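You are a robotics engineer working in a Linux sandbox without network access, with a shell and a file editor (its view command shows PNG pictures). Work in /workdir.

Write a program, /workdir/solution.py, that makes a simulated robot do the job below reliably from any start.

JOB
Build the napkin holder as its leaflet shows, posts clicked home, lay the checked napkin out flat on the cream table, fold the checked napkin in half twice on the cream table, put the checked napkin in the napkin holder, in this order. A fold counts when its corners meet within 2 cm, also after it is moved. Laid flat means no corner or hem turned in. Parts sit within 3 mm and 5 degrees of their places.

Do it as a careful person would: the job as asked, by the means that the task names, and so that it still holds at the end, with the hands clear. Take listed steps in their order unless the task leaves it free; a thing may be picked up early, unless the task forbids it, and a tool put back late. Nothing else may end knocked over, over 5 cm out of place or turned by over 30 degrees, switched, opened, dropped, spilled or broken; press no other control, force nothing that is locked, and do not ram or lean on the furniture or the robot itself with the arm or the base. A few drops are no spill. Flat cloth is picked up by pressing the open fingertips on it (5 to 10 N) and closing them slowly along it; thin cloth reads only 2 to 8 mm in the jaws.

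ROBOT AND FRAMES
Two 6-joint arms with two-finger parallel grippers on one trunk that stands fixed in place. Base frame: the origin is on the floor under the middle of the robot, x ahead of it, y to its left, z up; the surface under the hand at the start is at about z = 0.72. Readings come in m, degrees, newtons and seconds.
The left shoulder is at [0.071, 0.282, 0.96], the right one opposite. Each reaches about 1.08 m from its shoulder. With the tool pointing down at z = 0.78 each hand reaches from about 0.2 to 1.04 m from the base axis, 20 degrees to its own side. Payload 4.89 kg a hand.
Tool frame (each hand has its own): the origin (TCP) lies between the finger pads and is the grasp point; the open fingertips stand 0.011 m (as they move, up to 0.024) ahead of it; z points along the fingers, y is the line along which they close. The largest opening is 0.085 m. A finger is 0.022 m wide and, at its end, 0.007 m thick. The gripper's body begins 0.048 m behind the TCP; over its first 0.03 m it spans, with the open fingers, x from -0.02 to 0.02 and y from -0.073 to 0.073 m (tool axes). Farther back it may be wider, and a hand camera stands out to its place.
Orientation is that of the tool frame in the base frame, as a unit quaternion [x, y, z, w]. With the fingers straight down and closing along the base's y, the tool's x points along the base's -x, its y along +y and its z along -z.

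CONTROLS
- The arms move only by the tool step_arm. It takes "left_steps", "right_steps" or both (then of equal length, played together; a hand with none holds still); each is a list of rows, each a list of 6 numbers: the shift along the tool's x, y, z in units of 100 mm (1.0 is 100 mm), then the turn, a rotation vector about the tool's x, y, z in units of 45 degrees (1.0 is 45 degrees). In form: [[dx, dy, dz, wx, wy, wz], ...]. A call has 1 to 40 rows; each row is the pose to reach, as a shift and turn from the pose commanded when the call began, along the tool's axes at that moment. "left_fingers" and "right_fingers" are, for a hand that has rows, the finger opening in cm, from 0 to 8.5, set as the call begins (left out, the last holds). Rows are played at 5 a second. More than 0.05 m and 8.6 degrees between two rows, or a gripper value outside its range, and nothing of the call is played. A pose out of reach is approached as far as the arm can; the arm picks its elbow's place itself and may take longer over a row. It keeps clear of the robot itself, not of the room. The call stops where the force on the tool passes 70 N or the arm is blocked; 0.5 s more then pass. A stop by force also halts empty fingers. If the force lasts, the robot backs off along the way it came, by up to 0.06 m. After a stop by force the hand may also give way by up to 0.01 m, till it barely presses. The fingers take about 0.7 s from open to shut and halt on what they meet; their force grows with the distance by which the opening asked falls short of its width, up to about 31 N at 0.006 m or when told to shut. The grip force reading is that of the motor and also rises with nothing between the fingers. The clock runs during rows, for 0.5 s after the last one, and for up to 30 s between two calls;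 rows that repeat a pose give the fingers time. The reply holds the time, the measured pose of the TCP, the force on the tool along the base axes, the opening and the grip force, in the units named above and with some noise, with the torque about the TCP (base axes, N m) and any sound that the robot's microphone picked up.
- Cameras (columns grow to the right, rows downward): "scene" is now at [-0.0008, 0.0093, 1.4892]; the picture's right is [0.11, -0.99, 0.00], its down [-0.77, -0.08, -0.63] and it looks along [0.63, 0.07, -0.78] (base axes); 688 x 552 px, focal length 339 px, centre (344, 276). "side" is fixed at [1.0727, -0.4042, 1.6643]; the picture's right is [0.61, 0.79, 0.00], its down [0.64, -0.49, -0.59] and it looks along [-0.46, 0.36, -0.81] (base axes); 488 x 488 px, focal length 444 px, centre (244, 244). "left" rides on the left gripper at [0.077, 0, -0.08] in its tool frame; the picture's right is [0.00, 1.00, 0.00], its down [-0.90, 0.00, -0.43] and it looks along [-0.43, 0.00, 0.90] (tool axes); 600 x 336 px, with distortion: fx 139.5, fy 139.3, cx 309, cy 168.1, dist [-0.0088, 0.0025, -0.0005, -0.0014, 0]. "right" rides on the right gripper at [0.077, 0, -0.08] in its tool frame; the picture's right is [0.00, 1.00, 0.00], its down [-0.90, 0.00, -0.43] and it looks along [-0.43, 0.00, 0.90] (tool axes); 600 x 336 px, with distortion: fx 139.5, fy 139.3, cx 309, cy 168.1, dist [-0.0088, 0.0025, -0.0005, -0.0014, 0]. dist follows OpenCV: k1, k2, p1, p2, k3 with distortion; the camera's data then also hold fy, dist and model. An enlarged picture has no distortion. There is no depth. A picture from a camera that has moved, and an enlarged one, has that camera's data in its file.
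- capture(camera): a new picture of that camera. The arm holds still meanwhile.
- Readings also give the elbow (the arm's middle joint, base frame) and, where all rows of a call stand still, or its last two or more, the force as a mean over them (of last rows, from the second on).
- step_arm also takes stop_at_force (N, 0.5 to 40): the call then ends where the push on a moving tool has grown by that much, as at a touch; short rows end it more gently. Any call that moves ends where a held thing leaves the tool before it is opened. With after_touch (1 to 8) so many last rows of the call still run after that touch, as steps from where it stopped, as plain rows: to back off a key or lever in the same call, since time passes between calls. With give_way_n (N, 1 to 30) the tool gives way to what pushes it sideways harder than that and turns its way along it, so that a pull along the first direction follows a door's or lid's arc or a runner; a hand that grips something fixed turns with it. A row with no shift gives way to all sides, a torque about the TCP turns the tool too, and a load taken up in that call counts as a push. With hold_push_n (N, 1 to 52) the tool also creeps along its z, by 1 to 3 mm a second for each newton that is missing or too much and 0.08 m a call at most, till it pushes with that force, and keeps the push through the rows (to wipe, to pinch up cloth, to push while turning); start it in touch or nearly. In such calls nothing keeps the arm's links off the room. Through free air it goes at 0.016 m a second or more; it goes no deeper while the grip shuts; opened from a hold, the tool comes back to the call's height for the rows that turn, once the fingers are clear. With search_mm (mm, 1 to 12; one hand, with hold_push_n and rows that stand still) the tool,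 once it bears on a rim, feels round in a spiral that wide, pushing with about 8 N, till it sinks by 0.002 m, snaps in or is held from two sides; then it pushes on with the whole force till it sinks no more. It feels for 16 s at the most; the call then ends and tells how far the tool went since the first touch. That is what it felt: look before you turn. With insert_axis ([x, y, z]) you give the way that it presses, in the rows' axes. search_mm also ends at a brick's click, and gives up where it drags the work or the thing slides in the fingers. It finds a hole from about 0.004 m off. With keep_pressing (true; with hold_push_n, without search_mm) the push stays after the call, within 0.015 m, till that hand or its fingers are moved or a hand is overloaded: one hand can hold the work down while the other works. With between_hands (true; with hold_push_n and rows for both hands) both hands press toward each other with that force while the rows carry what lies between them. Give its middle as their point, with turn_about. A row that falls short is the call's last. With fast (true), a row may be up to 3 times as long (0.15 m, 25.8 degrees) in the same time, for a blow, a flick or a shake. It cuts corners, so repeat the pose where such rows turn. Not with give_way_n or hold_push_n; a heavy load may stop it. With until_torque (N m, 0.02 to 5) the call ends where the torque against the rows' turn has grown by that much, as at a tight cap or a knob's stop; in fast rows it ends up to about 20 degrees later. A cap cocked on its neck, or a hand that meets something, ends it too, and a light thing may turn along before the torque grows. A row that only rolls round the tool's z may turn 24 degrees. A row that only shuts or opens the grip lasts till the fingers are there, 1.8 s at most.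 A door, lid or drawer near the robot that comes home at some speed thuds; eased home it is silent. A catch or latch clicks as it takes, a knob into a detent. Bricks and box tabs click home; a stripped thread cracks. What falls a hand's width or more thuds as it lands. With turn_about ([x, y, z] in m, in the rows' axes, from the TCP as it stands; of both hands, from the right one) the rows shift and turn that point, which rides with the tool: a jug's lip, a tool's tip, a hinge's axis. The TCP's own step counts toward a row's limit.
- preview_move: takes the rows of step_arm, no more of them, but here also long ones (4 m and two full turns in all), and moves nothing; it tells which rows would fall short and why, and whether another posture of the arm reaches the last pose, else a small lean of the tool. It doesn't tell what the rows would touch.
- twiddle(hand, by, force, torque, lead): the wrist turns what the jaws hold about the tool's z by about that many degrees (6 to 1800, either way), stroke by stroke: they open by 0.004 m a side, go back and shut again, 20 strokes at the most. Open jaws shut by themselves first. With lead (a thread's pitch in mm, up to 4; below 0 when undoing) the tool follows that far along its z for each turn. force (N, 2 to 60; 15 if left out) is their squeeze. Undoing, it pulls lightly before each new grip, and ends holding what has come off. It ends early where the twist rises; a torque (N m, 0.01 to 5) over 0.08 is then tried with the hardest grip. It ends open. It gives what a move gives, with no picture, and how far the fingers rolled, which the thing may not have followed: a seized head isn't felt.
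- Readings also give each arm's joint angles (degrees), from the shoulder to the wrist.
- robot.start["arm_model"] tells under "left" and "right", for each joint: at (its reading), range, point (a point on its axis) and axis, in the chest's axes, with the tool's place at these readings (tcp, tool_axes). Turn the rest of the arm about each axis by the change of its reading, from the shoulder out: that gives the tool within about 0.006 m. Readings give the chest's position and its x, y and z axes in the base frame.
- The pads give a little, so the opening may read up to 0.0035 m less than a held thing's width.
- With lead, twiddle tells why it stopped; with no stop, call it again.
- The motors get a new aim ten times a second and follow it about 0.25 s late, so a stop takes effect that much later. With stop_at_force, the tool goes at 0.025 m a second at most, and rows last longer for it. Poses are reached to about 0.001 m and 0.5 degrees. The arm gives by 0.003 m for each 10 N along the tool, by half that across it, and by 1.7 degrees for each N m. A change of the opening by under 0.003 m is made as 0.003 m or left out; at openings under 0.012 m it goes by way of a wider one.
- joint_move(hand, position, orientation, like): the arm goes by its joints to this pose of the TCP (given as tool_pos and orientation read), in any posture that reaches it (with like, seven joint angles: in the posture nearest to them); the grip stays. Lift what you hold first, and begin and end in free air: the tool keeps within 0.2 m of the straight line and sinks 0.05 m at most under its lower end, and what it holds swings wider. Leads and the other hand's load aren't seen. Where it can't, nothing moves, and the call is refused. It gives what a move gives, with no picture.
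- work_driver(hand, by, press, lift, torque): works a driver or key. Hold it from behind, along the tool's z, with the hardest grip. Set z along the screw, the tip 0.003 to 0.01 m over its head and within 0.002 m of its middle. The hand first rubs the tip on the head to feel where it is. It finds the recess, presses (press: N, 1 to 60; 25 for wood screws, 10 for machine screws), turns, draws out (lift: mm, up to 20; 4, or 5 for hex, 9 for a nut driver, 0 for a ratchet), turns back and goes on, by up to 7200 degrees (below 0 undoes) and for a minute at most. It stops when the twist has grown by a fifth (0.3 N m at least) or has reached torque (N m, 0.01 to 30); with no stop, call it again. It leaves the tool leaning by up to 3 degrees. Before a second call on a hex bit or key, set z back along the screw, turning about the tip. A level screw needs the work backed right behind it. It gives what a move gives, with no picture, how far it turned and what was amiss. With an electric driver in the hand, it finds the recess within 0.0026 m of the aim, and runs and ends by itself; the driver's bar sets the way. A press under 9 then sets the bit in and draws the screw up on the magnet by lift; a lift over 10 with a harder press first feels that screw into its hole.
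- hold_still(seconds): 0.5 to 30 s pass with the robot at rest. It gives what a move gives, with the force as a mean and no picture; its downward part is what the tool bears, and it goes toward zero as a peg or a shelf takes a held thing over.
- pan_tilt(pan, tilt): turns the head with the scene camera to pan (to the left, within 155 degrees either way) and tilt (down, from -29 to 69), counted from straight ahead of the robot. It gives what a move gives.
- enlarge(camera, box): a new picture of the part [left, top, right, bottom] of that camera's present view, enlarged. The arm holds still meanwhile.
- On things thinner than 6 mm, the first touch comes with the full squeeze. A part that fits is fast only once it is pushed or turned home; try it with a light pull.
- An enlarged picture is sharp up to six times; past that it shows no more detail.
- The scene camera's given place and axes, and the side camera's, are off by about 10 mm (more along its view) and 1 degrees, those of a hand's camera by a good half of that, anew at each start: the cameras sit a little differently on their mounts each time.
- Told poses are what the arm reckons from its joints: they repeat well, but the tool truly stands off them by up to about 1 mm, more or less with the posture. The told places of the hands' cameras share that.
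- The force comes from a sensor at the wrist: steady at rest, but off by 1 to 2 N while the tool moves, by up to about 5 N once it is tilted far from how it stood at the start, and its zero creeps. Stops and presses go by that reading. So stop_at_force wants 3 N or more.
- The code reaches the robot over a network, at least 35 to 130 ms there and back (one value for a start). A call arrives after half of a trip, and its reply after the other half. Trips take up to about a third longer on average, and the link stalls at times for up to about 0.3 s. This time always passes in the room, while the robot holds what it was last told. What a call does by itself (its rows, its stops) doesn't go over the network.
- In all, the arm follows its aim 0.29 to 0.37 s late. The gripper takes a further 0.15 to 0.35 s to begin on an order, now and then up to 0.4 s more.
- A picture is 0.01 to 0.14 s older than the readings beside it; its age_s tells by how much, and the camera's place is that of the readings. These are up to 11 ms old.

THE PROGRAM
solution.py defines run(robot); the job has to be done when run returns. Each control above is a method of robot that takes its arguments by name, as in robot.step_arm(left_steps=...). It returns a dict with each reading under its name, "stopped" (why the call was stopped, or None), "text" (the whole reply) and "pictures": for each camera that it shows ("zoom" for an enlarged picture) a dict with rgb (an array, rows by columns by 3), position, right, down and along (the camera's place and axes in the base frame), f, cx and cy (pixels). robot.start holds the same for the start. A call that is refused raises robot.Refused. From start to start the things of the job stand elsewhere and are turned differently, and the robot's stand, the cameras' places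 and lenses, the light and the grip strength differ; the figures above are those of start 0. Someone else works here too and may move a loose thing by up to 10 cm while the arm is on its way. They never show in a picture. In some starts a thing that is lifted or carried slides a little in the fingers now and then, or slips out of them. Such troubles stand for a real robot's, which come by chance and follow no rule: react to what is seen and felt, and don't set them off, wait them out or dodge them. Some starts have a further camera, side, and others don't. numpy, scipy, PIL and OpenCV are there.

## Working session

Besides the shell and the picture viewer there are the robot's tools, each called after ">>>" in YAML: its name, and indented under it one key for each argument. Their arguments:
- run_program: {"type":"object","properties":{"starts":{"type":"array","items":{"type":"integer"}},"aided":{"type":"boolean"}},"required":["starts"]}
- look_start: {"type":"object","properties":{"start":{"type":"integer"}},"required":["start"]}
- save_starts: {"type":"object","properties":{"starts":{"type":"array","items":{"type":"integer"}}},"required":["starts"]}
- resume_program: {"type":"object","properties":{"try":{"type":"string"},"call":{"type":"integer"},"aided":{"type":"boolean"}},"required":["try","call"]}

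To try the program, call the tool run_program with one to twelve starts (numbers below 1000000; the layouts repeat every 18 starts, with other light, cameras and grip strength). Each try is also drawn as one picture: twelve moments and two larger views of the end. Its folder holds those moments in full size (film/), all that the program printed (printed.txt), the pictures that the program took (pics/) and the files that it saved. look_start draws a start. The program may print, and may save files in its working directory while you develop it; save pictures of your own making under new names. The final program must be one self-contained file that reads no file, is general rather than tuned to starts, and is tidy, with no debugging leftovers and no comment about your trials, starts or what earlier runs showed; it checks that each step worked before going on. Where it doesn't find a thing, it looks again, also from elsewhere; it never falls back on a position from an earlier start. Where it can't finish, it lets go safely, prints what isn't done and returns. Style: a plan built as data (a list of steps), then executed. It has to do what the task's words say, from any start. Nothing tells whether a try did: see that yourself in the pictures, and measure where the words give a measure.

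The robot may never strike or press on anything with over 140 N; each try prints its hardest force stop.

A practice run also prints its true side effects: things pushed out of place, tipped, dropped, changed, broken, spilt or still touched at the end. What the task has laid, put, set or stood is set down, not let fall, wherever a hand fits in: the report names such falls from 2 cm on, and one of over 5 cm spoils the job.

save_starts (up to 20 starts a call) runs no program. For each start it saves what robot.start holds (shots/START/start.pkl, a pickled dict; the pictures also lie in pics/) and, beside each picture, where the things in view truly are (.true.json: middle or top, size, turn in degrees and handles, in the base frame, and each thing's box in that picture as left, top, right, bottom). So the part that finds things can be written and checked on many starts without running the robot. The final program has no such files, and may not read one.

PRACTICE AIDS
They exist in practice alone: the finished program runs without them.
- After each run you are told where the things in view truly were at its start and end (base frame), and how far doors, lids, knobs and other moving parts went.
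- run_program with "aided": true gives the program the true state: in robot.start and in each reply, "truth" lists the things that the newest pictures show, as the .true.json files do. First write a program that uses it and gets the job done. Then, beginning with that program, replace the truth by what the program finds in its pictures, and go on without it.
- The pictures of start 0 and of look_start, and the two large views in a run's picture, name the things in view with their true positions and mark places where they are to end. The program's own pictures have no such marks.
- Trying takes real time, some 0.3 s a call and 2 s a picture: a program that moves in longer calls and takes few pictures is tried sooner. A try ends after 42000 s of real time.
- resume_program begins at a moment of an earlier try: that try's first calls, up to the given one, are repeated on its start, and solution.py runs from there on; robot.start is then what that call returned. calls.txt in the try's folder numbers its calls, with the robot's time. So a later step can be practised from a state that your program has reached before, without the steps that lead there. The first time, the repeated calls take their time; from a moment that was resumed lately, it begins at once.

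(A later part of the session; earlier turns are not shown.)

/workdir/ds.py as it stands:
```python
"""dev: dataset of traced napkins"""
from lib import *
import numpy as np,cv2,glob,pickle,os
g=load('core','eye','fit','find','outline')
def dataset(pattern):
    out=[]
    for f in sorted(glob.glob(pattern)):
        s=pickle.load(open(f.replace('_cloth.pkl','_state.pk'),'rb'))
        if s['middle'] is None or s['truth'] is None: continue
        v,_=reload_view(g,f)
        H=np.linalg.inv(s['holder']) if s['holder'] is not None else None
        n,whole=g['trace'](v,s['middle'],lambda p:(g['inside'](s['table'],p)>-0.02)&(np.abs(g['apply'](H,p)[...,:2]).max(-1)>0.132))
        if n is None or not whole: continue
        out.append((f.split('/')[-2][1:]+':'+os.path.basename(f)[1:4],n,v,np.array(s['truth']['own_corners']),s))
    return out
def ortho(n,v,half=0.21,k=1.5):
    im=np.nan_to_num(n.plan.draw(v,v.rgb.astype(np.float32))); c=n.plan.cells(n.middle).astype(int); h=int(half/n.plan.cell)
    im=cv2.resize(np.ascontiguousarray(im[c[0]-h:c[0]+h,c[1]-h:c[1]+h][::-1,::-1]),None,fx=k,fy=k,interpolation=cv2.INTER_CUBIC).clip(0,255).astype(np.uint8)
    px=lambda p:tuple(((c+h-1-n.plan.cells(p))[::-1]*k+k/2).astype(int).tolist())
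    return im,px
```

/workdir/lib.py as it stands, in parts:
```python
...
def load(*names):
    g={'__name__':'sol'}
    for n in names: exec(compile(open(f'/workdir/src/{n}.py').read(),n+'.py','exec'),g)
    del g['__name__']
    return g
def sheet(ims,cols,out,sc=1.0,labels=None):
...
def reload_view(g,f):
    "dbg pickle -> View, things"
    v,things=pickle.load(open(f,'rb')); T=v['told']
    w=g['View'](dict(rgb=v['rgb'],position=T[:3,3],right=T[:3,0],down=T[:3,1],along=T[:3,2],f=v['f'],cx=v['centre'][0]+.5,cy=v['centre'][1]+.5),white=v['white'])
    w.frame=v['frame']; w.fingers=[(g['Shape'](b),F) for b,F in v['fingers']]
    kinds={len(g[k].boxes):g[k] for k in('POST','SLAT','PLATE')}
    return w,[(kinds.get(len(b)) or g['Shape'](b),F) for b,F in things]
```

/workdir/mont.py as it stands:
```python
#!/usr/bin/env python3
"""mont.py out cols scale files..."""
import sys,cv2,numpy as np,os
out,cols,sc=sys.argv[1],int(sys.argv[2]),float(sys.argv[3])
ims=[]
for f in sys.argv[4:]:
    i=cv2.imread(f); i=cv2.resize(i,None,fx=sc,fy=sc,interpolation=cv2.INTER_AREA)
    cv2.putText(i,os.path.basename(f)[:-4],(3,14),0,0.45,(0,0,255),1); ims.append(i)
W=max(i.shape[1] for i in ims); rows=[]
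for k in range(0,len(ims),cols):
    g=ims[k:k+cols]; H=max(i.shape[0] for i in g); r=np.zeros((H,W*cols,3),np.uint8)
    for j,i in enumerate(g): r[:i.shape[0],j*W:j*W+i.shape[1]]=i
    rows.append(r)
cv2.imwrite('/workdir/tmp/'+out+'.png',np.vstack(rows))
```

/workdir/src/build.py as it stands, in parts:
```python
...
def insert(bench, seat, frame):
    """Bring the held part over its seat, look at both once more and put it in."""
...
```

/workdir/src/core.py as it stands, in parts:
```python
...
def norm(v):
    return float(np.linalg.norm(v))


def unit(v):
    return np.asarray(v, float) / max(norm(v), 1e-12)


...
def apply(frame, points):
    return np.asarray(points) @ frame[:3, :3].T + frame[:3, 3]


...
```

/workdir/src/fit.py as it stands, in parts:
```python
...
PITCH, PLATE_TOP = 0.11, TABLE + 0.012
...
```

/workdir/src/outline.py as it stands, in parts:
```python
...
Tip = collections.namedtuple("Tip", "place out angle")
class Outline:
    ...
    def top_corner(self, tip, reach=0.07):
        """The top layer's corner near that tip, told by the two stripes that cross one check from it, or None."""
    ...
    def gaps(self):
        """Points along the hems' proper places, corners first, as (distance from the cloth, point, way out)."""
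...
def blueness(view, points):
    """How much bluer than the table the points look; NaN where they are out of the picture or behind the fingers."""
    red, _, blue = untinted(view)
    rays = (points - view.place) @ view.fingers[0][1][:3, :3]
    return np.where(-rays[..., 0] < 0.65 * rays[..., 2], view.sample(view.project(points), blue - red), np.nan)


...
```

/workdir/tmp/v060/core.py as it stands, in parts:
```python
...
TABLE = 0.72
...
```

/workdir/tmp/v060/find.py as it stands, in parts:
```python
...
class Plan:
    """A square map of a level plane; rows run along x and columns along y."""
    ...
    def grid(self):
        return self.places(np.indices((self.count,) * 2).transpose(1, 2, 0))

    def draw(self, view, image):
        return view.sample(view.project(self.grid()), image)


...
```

View /workdir/tmp/out.png

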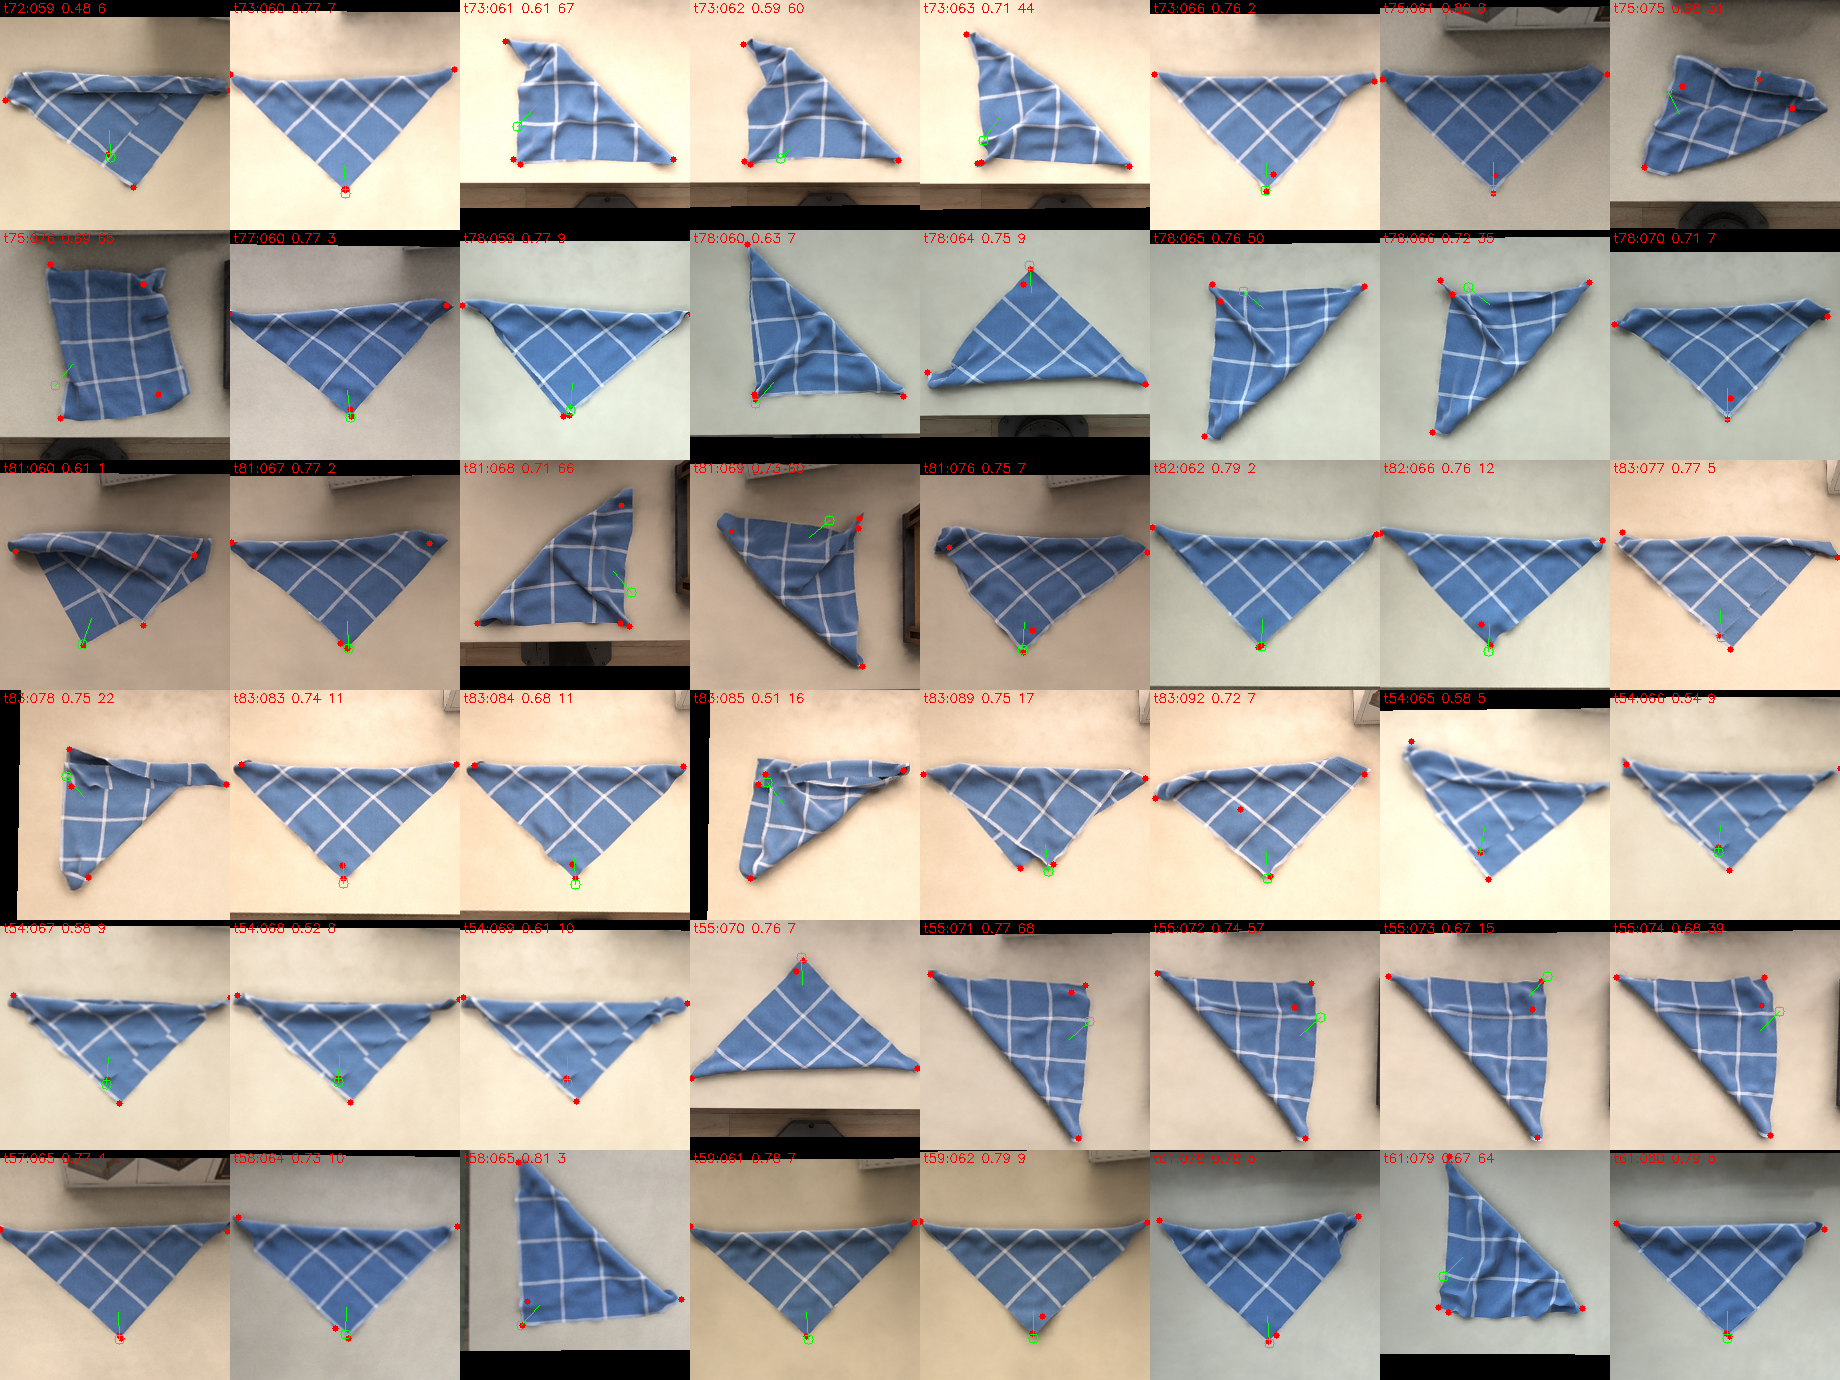

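```bash
cd /workdir; grep ">> " runs/060_start83/log.txt | sed -n '/STEP lay/,$p' | grep -E "cloth|plan|pinch|TROUBLE|laid" | cut -c7-170 | sed -e 's/box=.*d=/d=/'; ./mont.py out 6 0.55 runs/060_start83/c0{77,78,83,84,85,89,90,92}.jpg runs/060_start77/c06{0,1}.jpg
```

```text
cloth 75 #300 a=0.263 d=[130, 112, 247, 122, 203, 225] z=[3, 3, 1, 1]
plan cone 3.71 3.59   None bite 0.05 spin -34 way -90 run 0.09 [0.7643 0.0197]
pinch [(0.0022, 43.6)]
cloth 76 #313 a=0.395 d=[194, 251, 311, 138, 418, 62] z=[3, 1, 6, 1]
plan tri 1.95 1.9   None bite 0.05 spin 5 way 0 run 0.09 [0.7643 0.0197]
pinch [(0.0022, 43.9), (0.0022, 43.8)]
cloth 77 #333 a=0.475 d=[284, 283, 281, 319, 433, 36] z=[1, 5, 2, 1]
plan sq 1.89 1.01 flip apex left bite 0.04 spin -41 way 0 run 0.09 [0.7643 0.0197]
pinch [(0.0022, 43.6), (0.0022, 29.5)]
laid o 0.0022 [[705, 132, 8], [927, 164, 29], [869, -110, 12], [901, 159, 2]] d [225, 281, 271, 198, 292, 38] tool [[23, -2, 0], [3, -19, 27]]
laid o 0.0022 [[705, 132, 8], [927, 164, 29], [869, -110, 12], [901, 159, 2]] d [225, 281, 271, 198, 292, 38] tool [[26, 11, 20]]
cloth 78 #353 a=0.416 d=[259, 323, 311, 185, 333, 75] z=[9, 16, 5, 3]
plan sq 0.98 0.78  apex left bite 0.04 spin 12 way 0 run 0.09 [0.7643 0.0897]
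pinch [(0.0025, 43.1), (0.0029, 15.3)]
pinch [(0.0022, 43.7)]
laid o 0.0022 [[663, 176, 5], [891, 217, 1], [913, -70, 3], [832, 230, 8]] d [232, 288, 311, 177, 351, 61] tool [[5, 7, 31]]
laid o 0.0025 [[663, 176, 5], [891, 217, 1], [913, -70, 3], [832, 230, 8]] d [232, 288, 311, 177, 351, 61] tool [[39, 6, 20]]
cloth 79 #383 a=0.425 d=[260, 309, 314, 180, 352, 82] z=[15, 1, 1, 5]
plan cone 3.29 3.16   None bite 0.05 spin 89 way -90 run 0.09 [0.7643 0.0197]
pinch [(0.005, 4.4)]
cloth 80 #396 a=0.320 d=[228, 117, 82, 278, 332, 50] z=[8, 1, 2, 6]
plan tri 2.3 2.25   None bite 0.05 spin 0 way 0 run 0.09 [0.7643 0.0197]
pinch [(0.0032, 38.6), (0.0029, 43.6)]
cloth 81 #415 a=0.346 d=[229, 194, 210, 279, 360, 58] z=[3, 1, 1, 1]
plan cone -0.05 -0.21   None bite 0.05 spin 111 way -90 run 0.09 [0.7643 0.0197]
pinch [(0.0014, 43.9)]
cloth 82 #428 a=0.532 d=[161, 152, 257, 250, 17, 408] z=[2, 16, 1, 2]
plan tri 2.06 2.01   None bite 0.05 spin 4 way 0 run 0.09 [0.7643 0.0197]
pinch [(0.0014, 41.6), (0.0022, 39.2)]
cloth 83 #447 a=0.509 d=[285, 305, 321, 305, 27, 429] z=[1, 15, 8, 19]
plan sq 1.69 0.8 flip apex left bite 0.04 spin -45 way 0 run 0.09 [0.7643 0.0197]
pinch [(0.0, 22.8), (0.0097, 35.2)]
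TROUBLE the fingers did not catch the cloth
cloth 84 #464 a=0.498 d=[280, 303, 312, 298, 28, 418] z=[1, 13, 2, 28]
plan sq 2.08 1.21 flip apex left bite 0.05 spin -44 way 0 run 0.09 [0.7643 0.0197]
pinch [(0.0025, 39.7), (0.0014, 43.4)]
pinch [(0.0025, 42.2)]
pinch [(0.0025, 44.3)]
laid o 0.0025 [[912, 149, 6], [707, 187, 10], [900, 160, 40], [896, -124, 32]] d [209, 197, 284, 275, 38, 365] tool [[-3, 0, 26], [14, 0, -8]]
laid o 0.0014 [[912, 149, 6], [707, 187, 10], [900, 160, 40], [896, -124, 32]] d [209, 197, 284, 275, 38, 365] tool [[-12, 0, 0]]
cloth 85 #502 a=0.396 d=[210, 189, 292, 278, 30, 375] z=[10, 10, 27, 39]
plan cone 3.72 3.56   None bite 0.05 spin 117 way -90 run 0.09 [0.7643 0.0197]
pinch [(0.0029, 13.5)]
cloth 86 #515 a=0.380 d=[221, 263, 169, 221, 57, 429] z=[1, 11, 9, 6]
plan cone -0.66 -0.88   None bite 0.05 spin -149 way -90 run 0.09 [0.7643 0.0197]
pinch [(0.0079, 8.3)]
TROUBLE the hands did not get there: stopped in row 9 (left hand): the held thing left the tool; the commanded pose is now the measured one
cloth 87 #525 a=0.334 d=[207, 244, 172, 198, 67, 404] z=[1, 11, 10, 3]
cloth 88 #527 a=0.331 d=[207, 244, 172, 198, 67, 404] z=[1, 11, 10, 3]
plan tri 2.11 2.06   None bite 0.05 spin 6 way 0 run 0.09 [0.7643 0.0197]
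pinch [(0.0022, 43.7), (0.0025, 43.7)]
cloth 89 #546 a=0.477 d=[251, 308, 269, 318, 71, 443] z=[23, 11, 1, 1]
plan sq 1.93 1.06 flip apex left bite 0.04 spin -34 way 0 run 0.09 [0.7643 0.0197]
pinch [(0.0014, 43.5), (0.0022, 31.1)]
laid o 0.0014 [[858, 113, 24], [880, -118, 25], [909, 158, 1], [771, 265, 11]] d [232, 279, 175, 176, 72, 398] tool [[1, 12, 33]]
laid o 0.0022 [[858, 113, 24], [880, -118, 25], [909, 158, 1], [771, 265, 11]] d [232, 279, 175, 176, 72, 398] tool [[-12, -10, 6]]
cloth 90 #566 a=0.372 d=[249, 298, 166, 169, 72, 408] z=[19, 21, 3, 11]
cloth 91 #568 a=0.377 d=[249, 298, 166, 169, 72, 408] z=[19, 21, 3, 11]
plan tri 2.04 1.97   None bite 0.05 spin -16 way 0 run 0.09 [0.7643 0.0197]
pinch [(0.0022, 15.4), (0.0025, 34.5)]
cloth 92 #587 a=0.492 d=[277, 257, 172, 277, 147, 421] z=[18, 24, 7, 14]
plan sq 2.12 1.16 flip apex right bite 0.04 spin 35 way 0 run 0.09 [0.7643 0.0897]
pinch [(0.0029, 26.6), (0.0014, 24.1)]
laid o 0.0029 [[897, -30, 2], [627, -24, 4], [746, 214, 10], [878, 222, 29]] d [270, 266, 134, 254, 287, 352] tool [[23, -2, 2]]
laid o 0.0014 [[897, -30, 2], [627, -24, 4], [746, 214, 10], [878, 222, 29]] d [270, 266, 134, 254, 287, 352] tool [[9, -14, 26]]
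cloth 93 #607 a=0.719 d=[264, 267, 122, 258, 292, 342] z=[4, 4, 10, 14]
plan sq 1.97 0.94 flip  None bite 0.04 spin -74 way 0 run 0.09 [0.7643 0.0197]
pinch [(0.0014, 40.3), (0.0022, 38.9)]
laid o 0.0014 [[910, -75, 13], [865, 151, 2], [644, 137, 12], [743, -152, 1]] d [231, 222, 306, 184, 340, 327] tool [[12, -20, 27]]
laid o 0.0022 [[910, -75, 13], [865, 152, 2], [644, 137, 12], [743, -152, 1]] d [232, 222, 306, 184, 340, 328] tool [[24, -1, 13]]
cloth 94 #627 a=0.733 d=[233, 219, 305, 175, 337, 324] z=[17, 4, 12, 1]
plan sq 2.27 2.17   None bite 0.04 spin -5 way 0 run 0.09 [0.7643 0.0897]
pinch [(0.0014, 22.3), (0.0025, 28.4)]
laid o 0.0014 [[899, -27, 47], [880, 217, 6], [645, 228, 10], [697, -87, 1]] d [248, 235, 319, 216, 362, 355] tool [[28, -9, 24]]
laid o 0.0025 [[899, -27, 47], [880, 217, 6], [645, 228, 10], [697, -87, 1]] d [248, 235, 319, 216, 362, 355] tool [[-3, 0, -14]]
cloth 95 #648 a=0.799 d=[263, 230, 318, 243, 380, 363] z=[44, 5, 11, 1]
```

View /workdir/tmp/out.png

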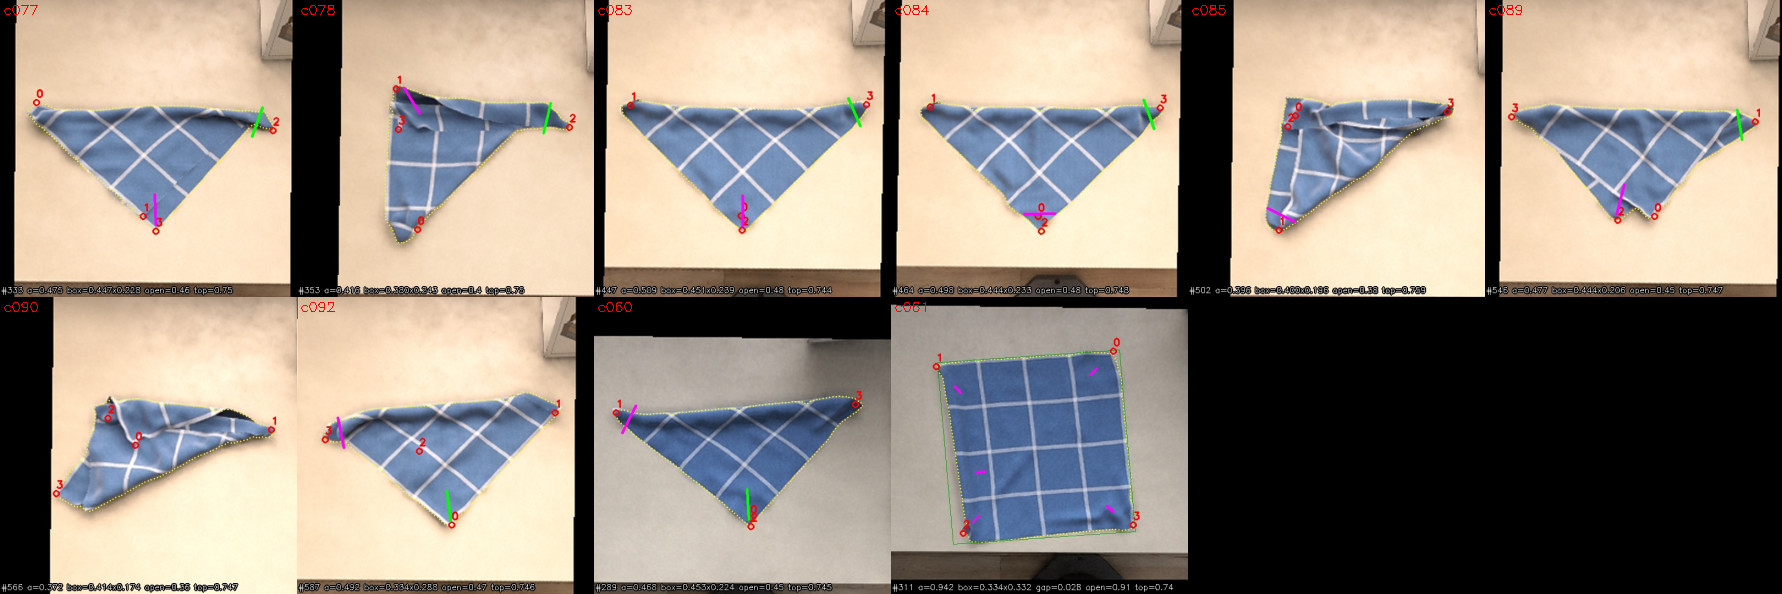

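```bash
cd /workdir; cat > tmp/fl.py <<'EOF'
import sys; sys.path.insert(0,'/workdir')
from ds import *
globals().update(g)
D=sum((dataset(p) for p in ['runs/060_*/d*_cloth.pkl','runs/059_*/d*_cloth.pkl','runs/058_*/d*_cloth.pkl']),[])
ims=[];L=[]
for name,n,v,c,s in D:
    if n.share<.94: continue
    C=n.corners; gaps=n.gaps(); row=[]
    for k in range(4):
        j=np.linalg.norm((c-C[k])[:,:2],axis=1).argmin(); out=unit(C[k]-C.mean(0))
        tip=n.tip(out); tc,sc=n.top_corner(Tip(C[k],out,90),.016)
        row.append(f"{j}: g{gaps[k][0]*1000:3.0f} t{(C[k]-tip.place)@out*1000:3.0f} l{(tc.place-tip.place)@out*1000:3.0f} | {(C[k]-c[j])@out*1000:3.0f} z{(c[j,2]-TABLE)*1000:2.0f}")
    sh=90-np.degrees(np.arccos(unit(C[1]-C[0])@unit(C[3]-C[0])))
    print(name[7:],f"{n.share:.3f} o{s['truth']['lies_open']:.2f} sh{sh:4.1f} hem{max(x[0] for x in gaps[4:])*1000:3.0f}",'   '.join(row))
    im,px=ortho(n,v,half=.2,k=1.5)
    for p in c: cv2.circle(im,px(p),2,(255,0,0),-1)
    cv2.polylines(im,[np.array([px(p) for p in C])],True,(0,160,0),1)
    ims.append(im);L.append(name[7:])
sheet(ims,6,'out',1,L)
EOF
python3 tmp/fl.py
```

```text
t72:070 0.966 o0.93 sh 0.5 hem  9 2: g  2 t  6 l 14 |  -0 z 1   3: g 10 t 11 l  5 |   7 z 7   0: g  7 t 10 l 15 |  -1 z 1   1: g 12 t 14 l  8 |  16 z20
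t72:071 1.003 o0.97 sh 0.0 hem  5 2: g  3 t  7 l 17 |   1 z 1   3: g -2 t  2 l  5 |  -2 z 7   0: g  3 t  7 l 10 |  -4 z 1   1: g  4 t  7 l  6 |   5 z14
t75:063 0.949 o0.92 sh 0.5 hem 25 3: g 21 t 22 l 19 |  44 z 1   0: g  5 t  9 l  6 |  -1 z 3   1: g -2 t  4 l 10 |  -3 z 2   2: g  2 t  5 l 10 |  -2 z 1
t75:078 0.979 o0.94 sh-0.5 hem 12 2: g  3 t  7 l 12 |   5 z12   3: g 16 t 20 l 21 |  29 z 1   0: g 11 t 14 l 17 |   9 z14   1: g  7 t  9 l  6 |   7 z13
t75:079 0.994 o0.95 sh 0.0 hem  7 2: g  4 t  8 l 12 |   6 z12   3: g 17 t 21 l 19 |  29 z 1   0: g  2 t  6 l  8 |   1 z13   1: g  0 t  5 l  6 |   1 z 8
t75:080 0.990 o0.96 sh 0.0 hem  8 0: g  4 t  8 l  9 |   3 z11   1: g  6 t  8 l  6 |   2 z 8   2: g  2 t  6 l 10 |   3 z 9   3: g 11 t 14 l 19 |  22 z 1
t77:061 0.942 o0.91 sh 1.0 hem 25 1: g  5 t  8 l 14 |   3 z 2   2: g 29 t 28 l 19 |  27 z 1   3: g  9 t 12 l 16 |  10 z11   0: g 14 t 17 l 14 |   8 z 1
t77:063 0.960 o0.93 sh 0.0 hem 17 1: g 13 t 16 l 20 |  13 z 1   2: g  8 t 12 l 16 |   8 z 8   3: g 13 t 16 l 21 |  15 z11   0: g  6 t  9 l  7 |  -1 z 4
t77:064 0.956 o0.92 sh 1.0 hem 14 1: g 13 t 16 l 18 |  13 z 1   2: g  7 t 11 l 18 |   6 z 4   3: g 14 t 18 l 18 |  15 z11   0: g  8 t 11 l  8 |   3 z 1
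t77:065 0.977 o0.95 sh-3.5 hem 10 1: g 11 t 14 l 21 |  11 z 1   2: g 12 t 16 l 17 |  14 z 9   3: g  6 t  9 l 15 |   9 z10   0: g  6 t 10 l  2 |   2 z 8Traceback (most recent call last):
  File "/workdir/tmp/fl.py", line 11, in <module>
    tip=n.tip(out); tc,sc=n.top_corner(Tip(C[k],out,90),.016)
                          ~~~~~~~~~~~~^^^^^^^^^^^^^^^^^^^^^^^
  File "outline.py", line 47, in top_corner
    return umr_maximum(a, axis, None, out, keepdims, initial, where)
ValueError: zero-size array to reduction operation maximum which has no identity
```

View /workdir/tmp/out.png

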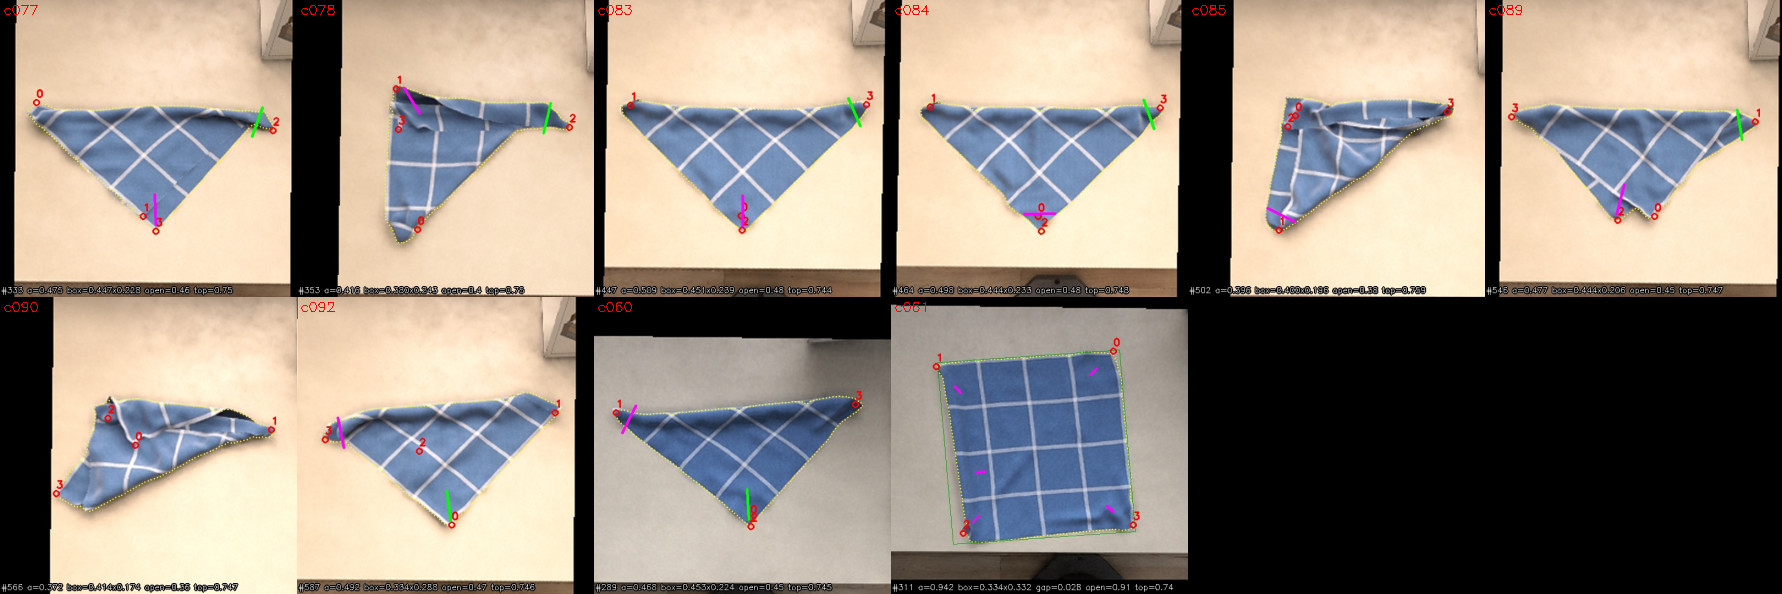

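```bash
cd /workdir; sed -i 's/; tc,sc=n.top_corner(Tip(C\[k\],out,90),.016)//; s/ l{(tc.place-tip.place)@out\*1000:3.0f}/ a{tip.angle:3.0f}/' tmp/fl.py; python3 tmp/fl.py | tail -n +7
```

```text
t77:061 0.942 o0.91 sh 1.0 hem 25 1: g  5 t  8 a 89 |   3 z 2   2: g 29 t 28 a113 |  27 z 1   3: g  9 t 12 a106 |  10 z11   0: g 14 t 17 a120 |   8 z 1
t77:063 0.960 o0.93 sh 0.0 hem 17 1: g 13 t 16 a104 |  13 z 1   2: g  8 t 12 a 99 |   8 z 8   3: g 13 t 16 a105 |  15 z11   0: g  6 t  9 a103 |  -1 z 4
t77:064 0.956 o0.92 sh 1.0 hem 14 1: g 13 t 16 a107 |  13 z 1   2: g  7 t 11 a100 |   6 z 4   3: g 14 t 18 a110 |  15 z11   0: g  8 t 11 a104 |   3 z 1
t77:065 0.977 o0.95 sh-3.5 hem 10 1: g 11 t 14 a108 |  11 z 1   2: g 12 t 16 a100 |  14 z 9   3: g  6 t  9 a102 |   9 z10   0: g  6 t 10 a104 |   2 z 8
t81:062 0.942 o0.92 sh-0.5 hem 17 2: g  6 t  8 a 84 |   6 z11   1: g 41 t 44 a145 |  71 z 7   0: g  5 t  9 a108 |  -1 z 1   3: g  7 t 10 a105 |   6 z 3
t81:063 0.981 o0.95 sh-1.0 hem  9 2: g -3 t  2 a 94 |  -3 z 3   1: g 35 t 37 a146 |  65 z 1   0: g  3 t  6 a105 |  -3 z 2   3: g  9 t 12 a107 |   7 z 3
t81:064 0.996 o0.97 sh 0.0 hem  5 2: g -1 t  4 a 93 |  -0 z 3   1: g 28 t 31 a149 |  58 z 2   0: g  3 t  6 a104 |  -1 z 2   3: g  4 t  8 a107 |   3 z 3
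t81:065 0.997 o0.97 sh-0.5 hem  5 2: g  1 t  5 a 93 |  -1 z 3   1: g 28 t 32 a151 |  59 z 2   0: g  2 t  5 a105 |  -3 z 2   3: g  4 t  8 a106 |   4 z 3
t57:068 0.957 o0.92 sh-1.0 hem 27 2: g 37 t 32 a108 |  48 z 1   3: g  6 t 10 a101 |   4 z 1   0: g 10 t 13 a112 |   1 z 3   1: g 25 t 29 a127 |  20 z 1
t57:069 0.945 o0.91 sh-2.0 hem 38 3: g  5 t  8 a102 |   2 z-1   0: g 10 t 13 a111 |   2 z 1   1: g 12 t 16 a113 |   8 z 3   2: g 42 t 36 a102 |  69 z 1
t59:064 0.977 o0.95 sh 2.0 hem  7 1: g  3 t  7 a 95 |  -1 z 2   2: g 11 t 14 a106 |   9 z 3   3: g  4 t  7 a 98 |  -0 z 1   0: g 12 t 15 a113 |  22 z 1
t59:065 0.993 o0.97 sh-1.0 hem  4 2: g  5 t 10 a104 |   6 z 5   3: g  3 t  6 a 98 |  -1 z 1   0: g  4 t  7 a105 |  -2 z 1   1: g  3 t  6 a 96 |  -3 z 1
```

View /workdir/tmp/out.png

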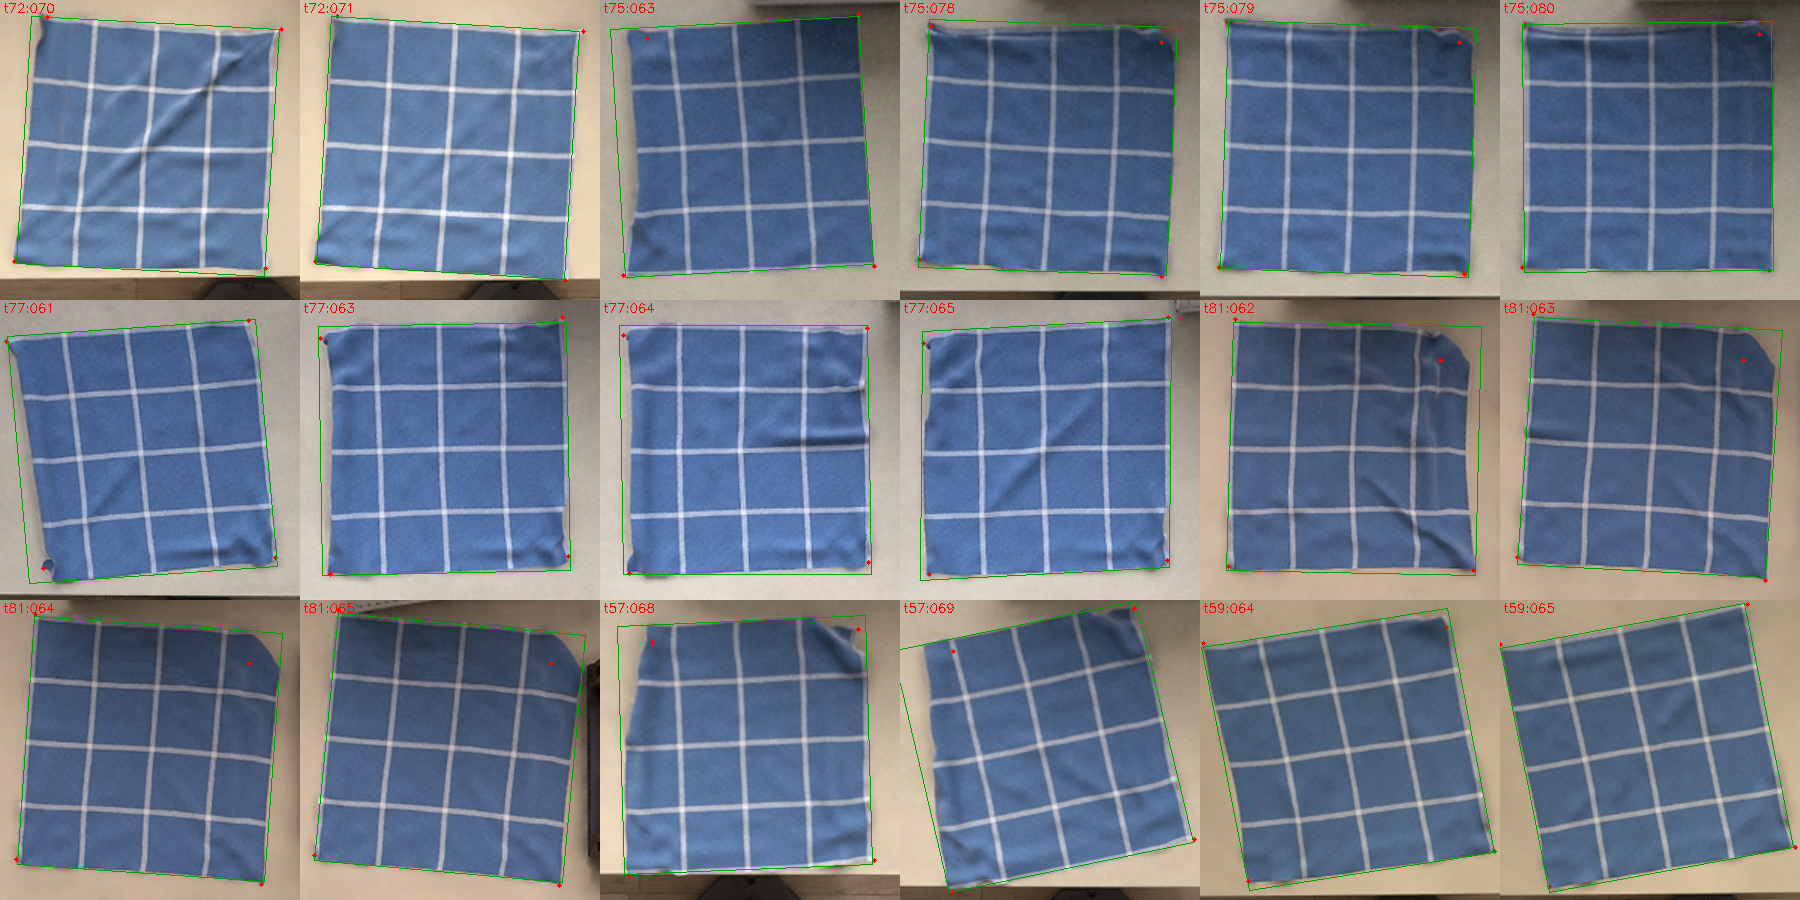

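```bash
cd /workdir; cat > tmp/bl.py <<'EOF'
import sys; sys.path.insert(0,'/workdir')
from ds import *
globals().update(g); ims=[]
for f in sorted(glob.glob('runs/0[3-6]*/d*_state.pk')):
    s=pickle.load(open(f,'rb'))
    if s['truth'] is None or s['holder'] is None: continue
    H=np.linalg.inv(s['holder']); inh=np.abs(apply(H,np.array(s['truth']['centre']))[:2]).max()<.1
    if not inh and not f.endswith('060_state.pk'): continue
    v,_=reload_view(g,f.replace('_state.pk','_cloth.pkl')); P=Plan(s['holder'][:3,3],.15,.002,PLATE_TOP+.003); G=P.grid(); b=blueness(v,G)
    m=np.abs(apply(H,G)[...,:2]).max(-1)<.1
    if inh:
        c=np.linalg.norm((G-s['truth']['centre'])[...,:2],axis=2)<.07
        print(f[5:-9],'IN cloth',np.nanpercentile(b[c],[10,25,50,90]).round(2),'tray',np.nanpercentile(b[m],[2,5,10,20]).round(2))
        ims+=[np.nan_to_num(P.draw(v,v.rgb.astype(np.float32))),np.nan_to_num(b)*255]
    elif np.isfinite(b[m]).sum()>100: print(f[5:-9],'plate',np.nanpercentile(b[m],[50,90,99]).round(2))
sheet(ims,6,'out',2)
EOF
python3 tmp/bl.py
```

```text
032_start27/d060 plate [0.19 0.21 0.22]
032_start28/d081 IN cloth [0.33 0.61 0.68 0.7 ] tray [0.09 0.12 0.14 0.16]
032_start32/d060 plate [0.2  0.22 0.23]
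032_start32/d101 IN cloth [0.34 0.63 0.71 0.74] tray [0.01 0.08 0.14 0.18]Traceback (most recent call last):
  File "/workdir/tmp/bl.py", line 5, in <module>
    s=pickle.load(open(f,'rb'))
EOFError: Ran out of input
```

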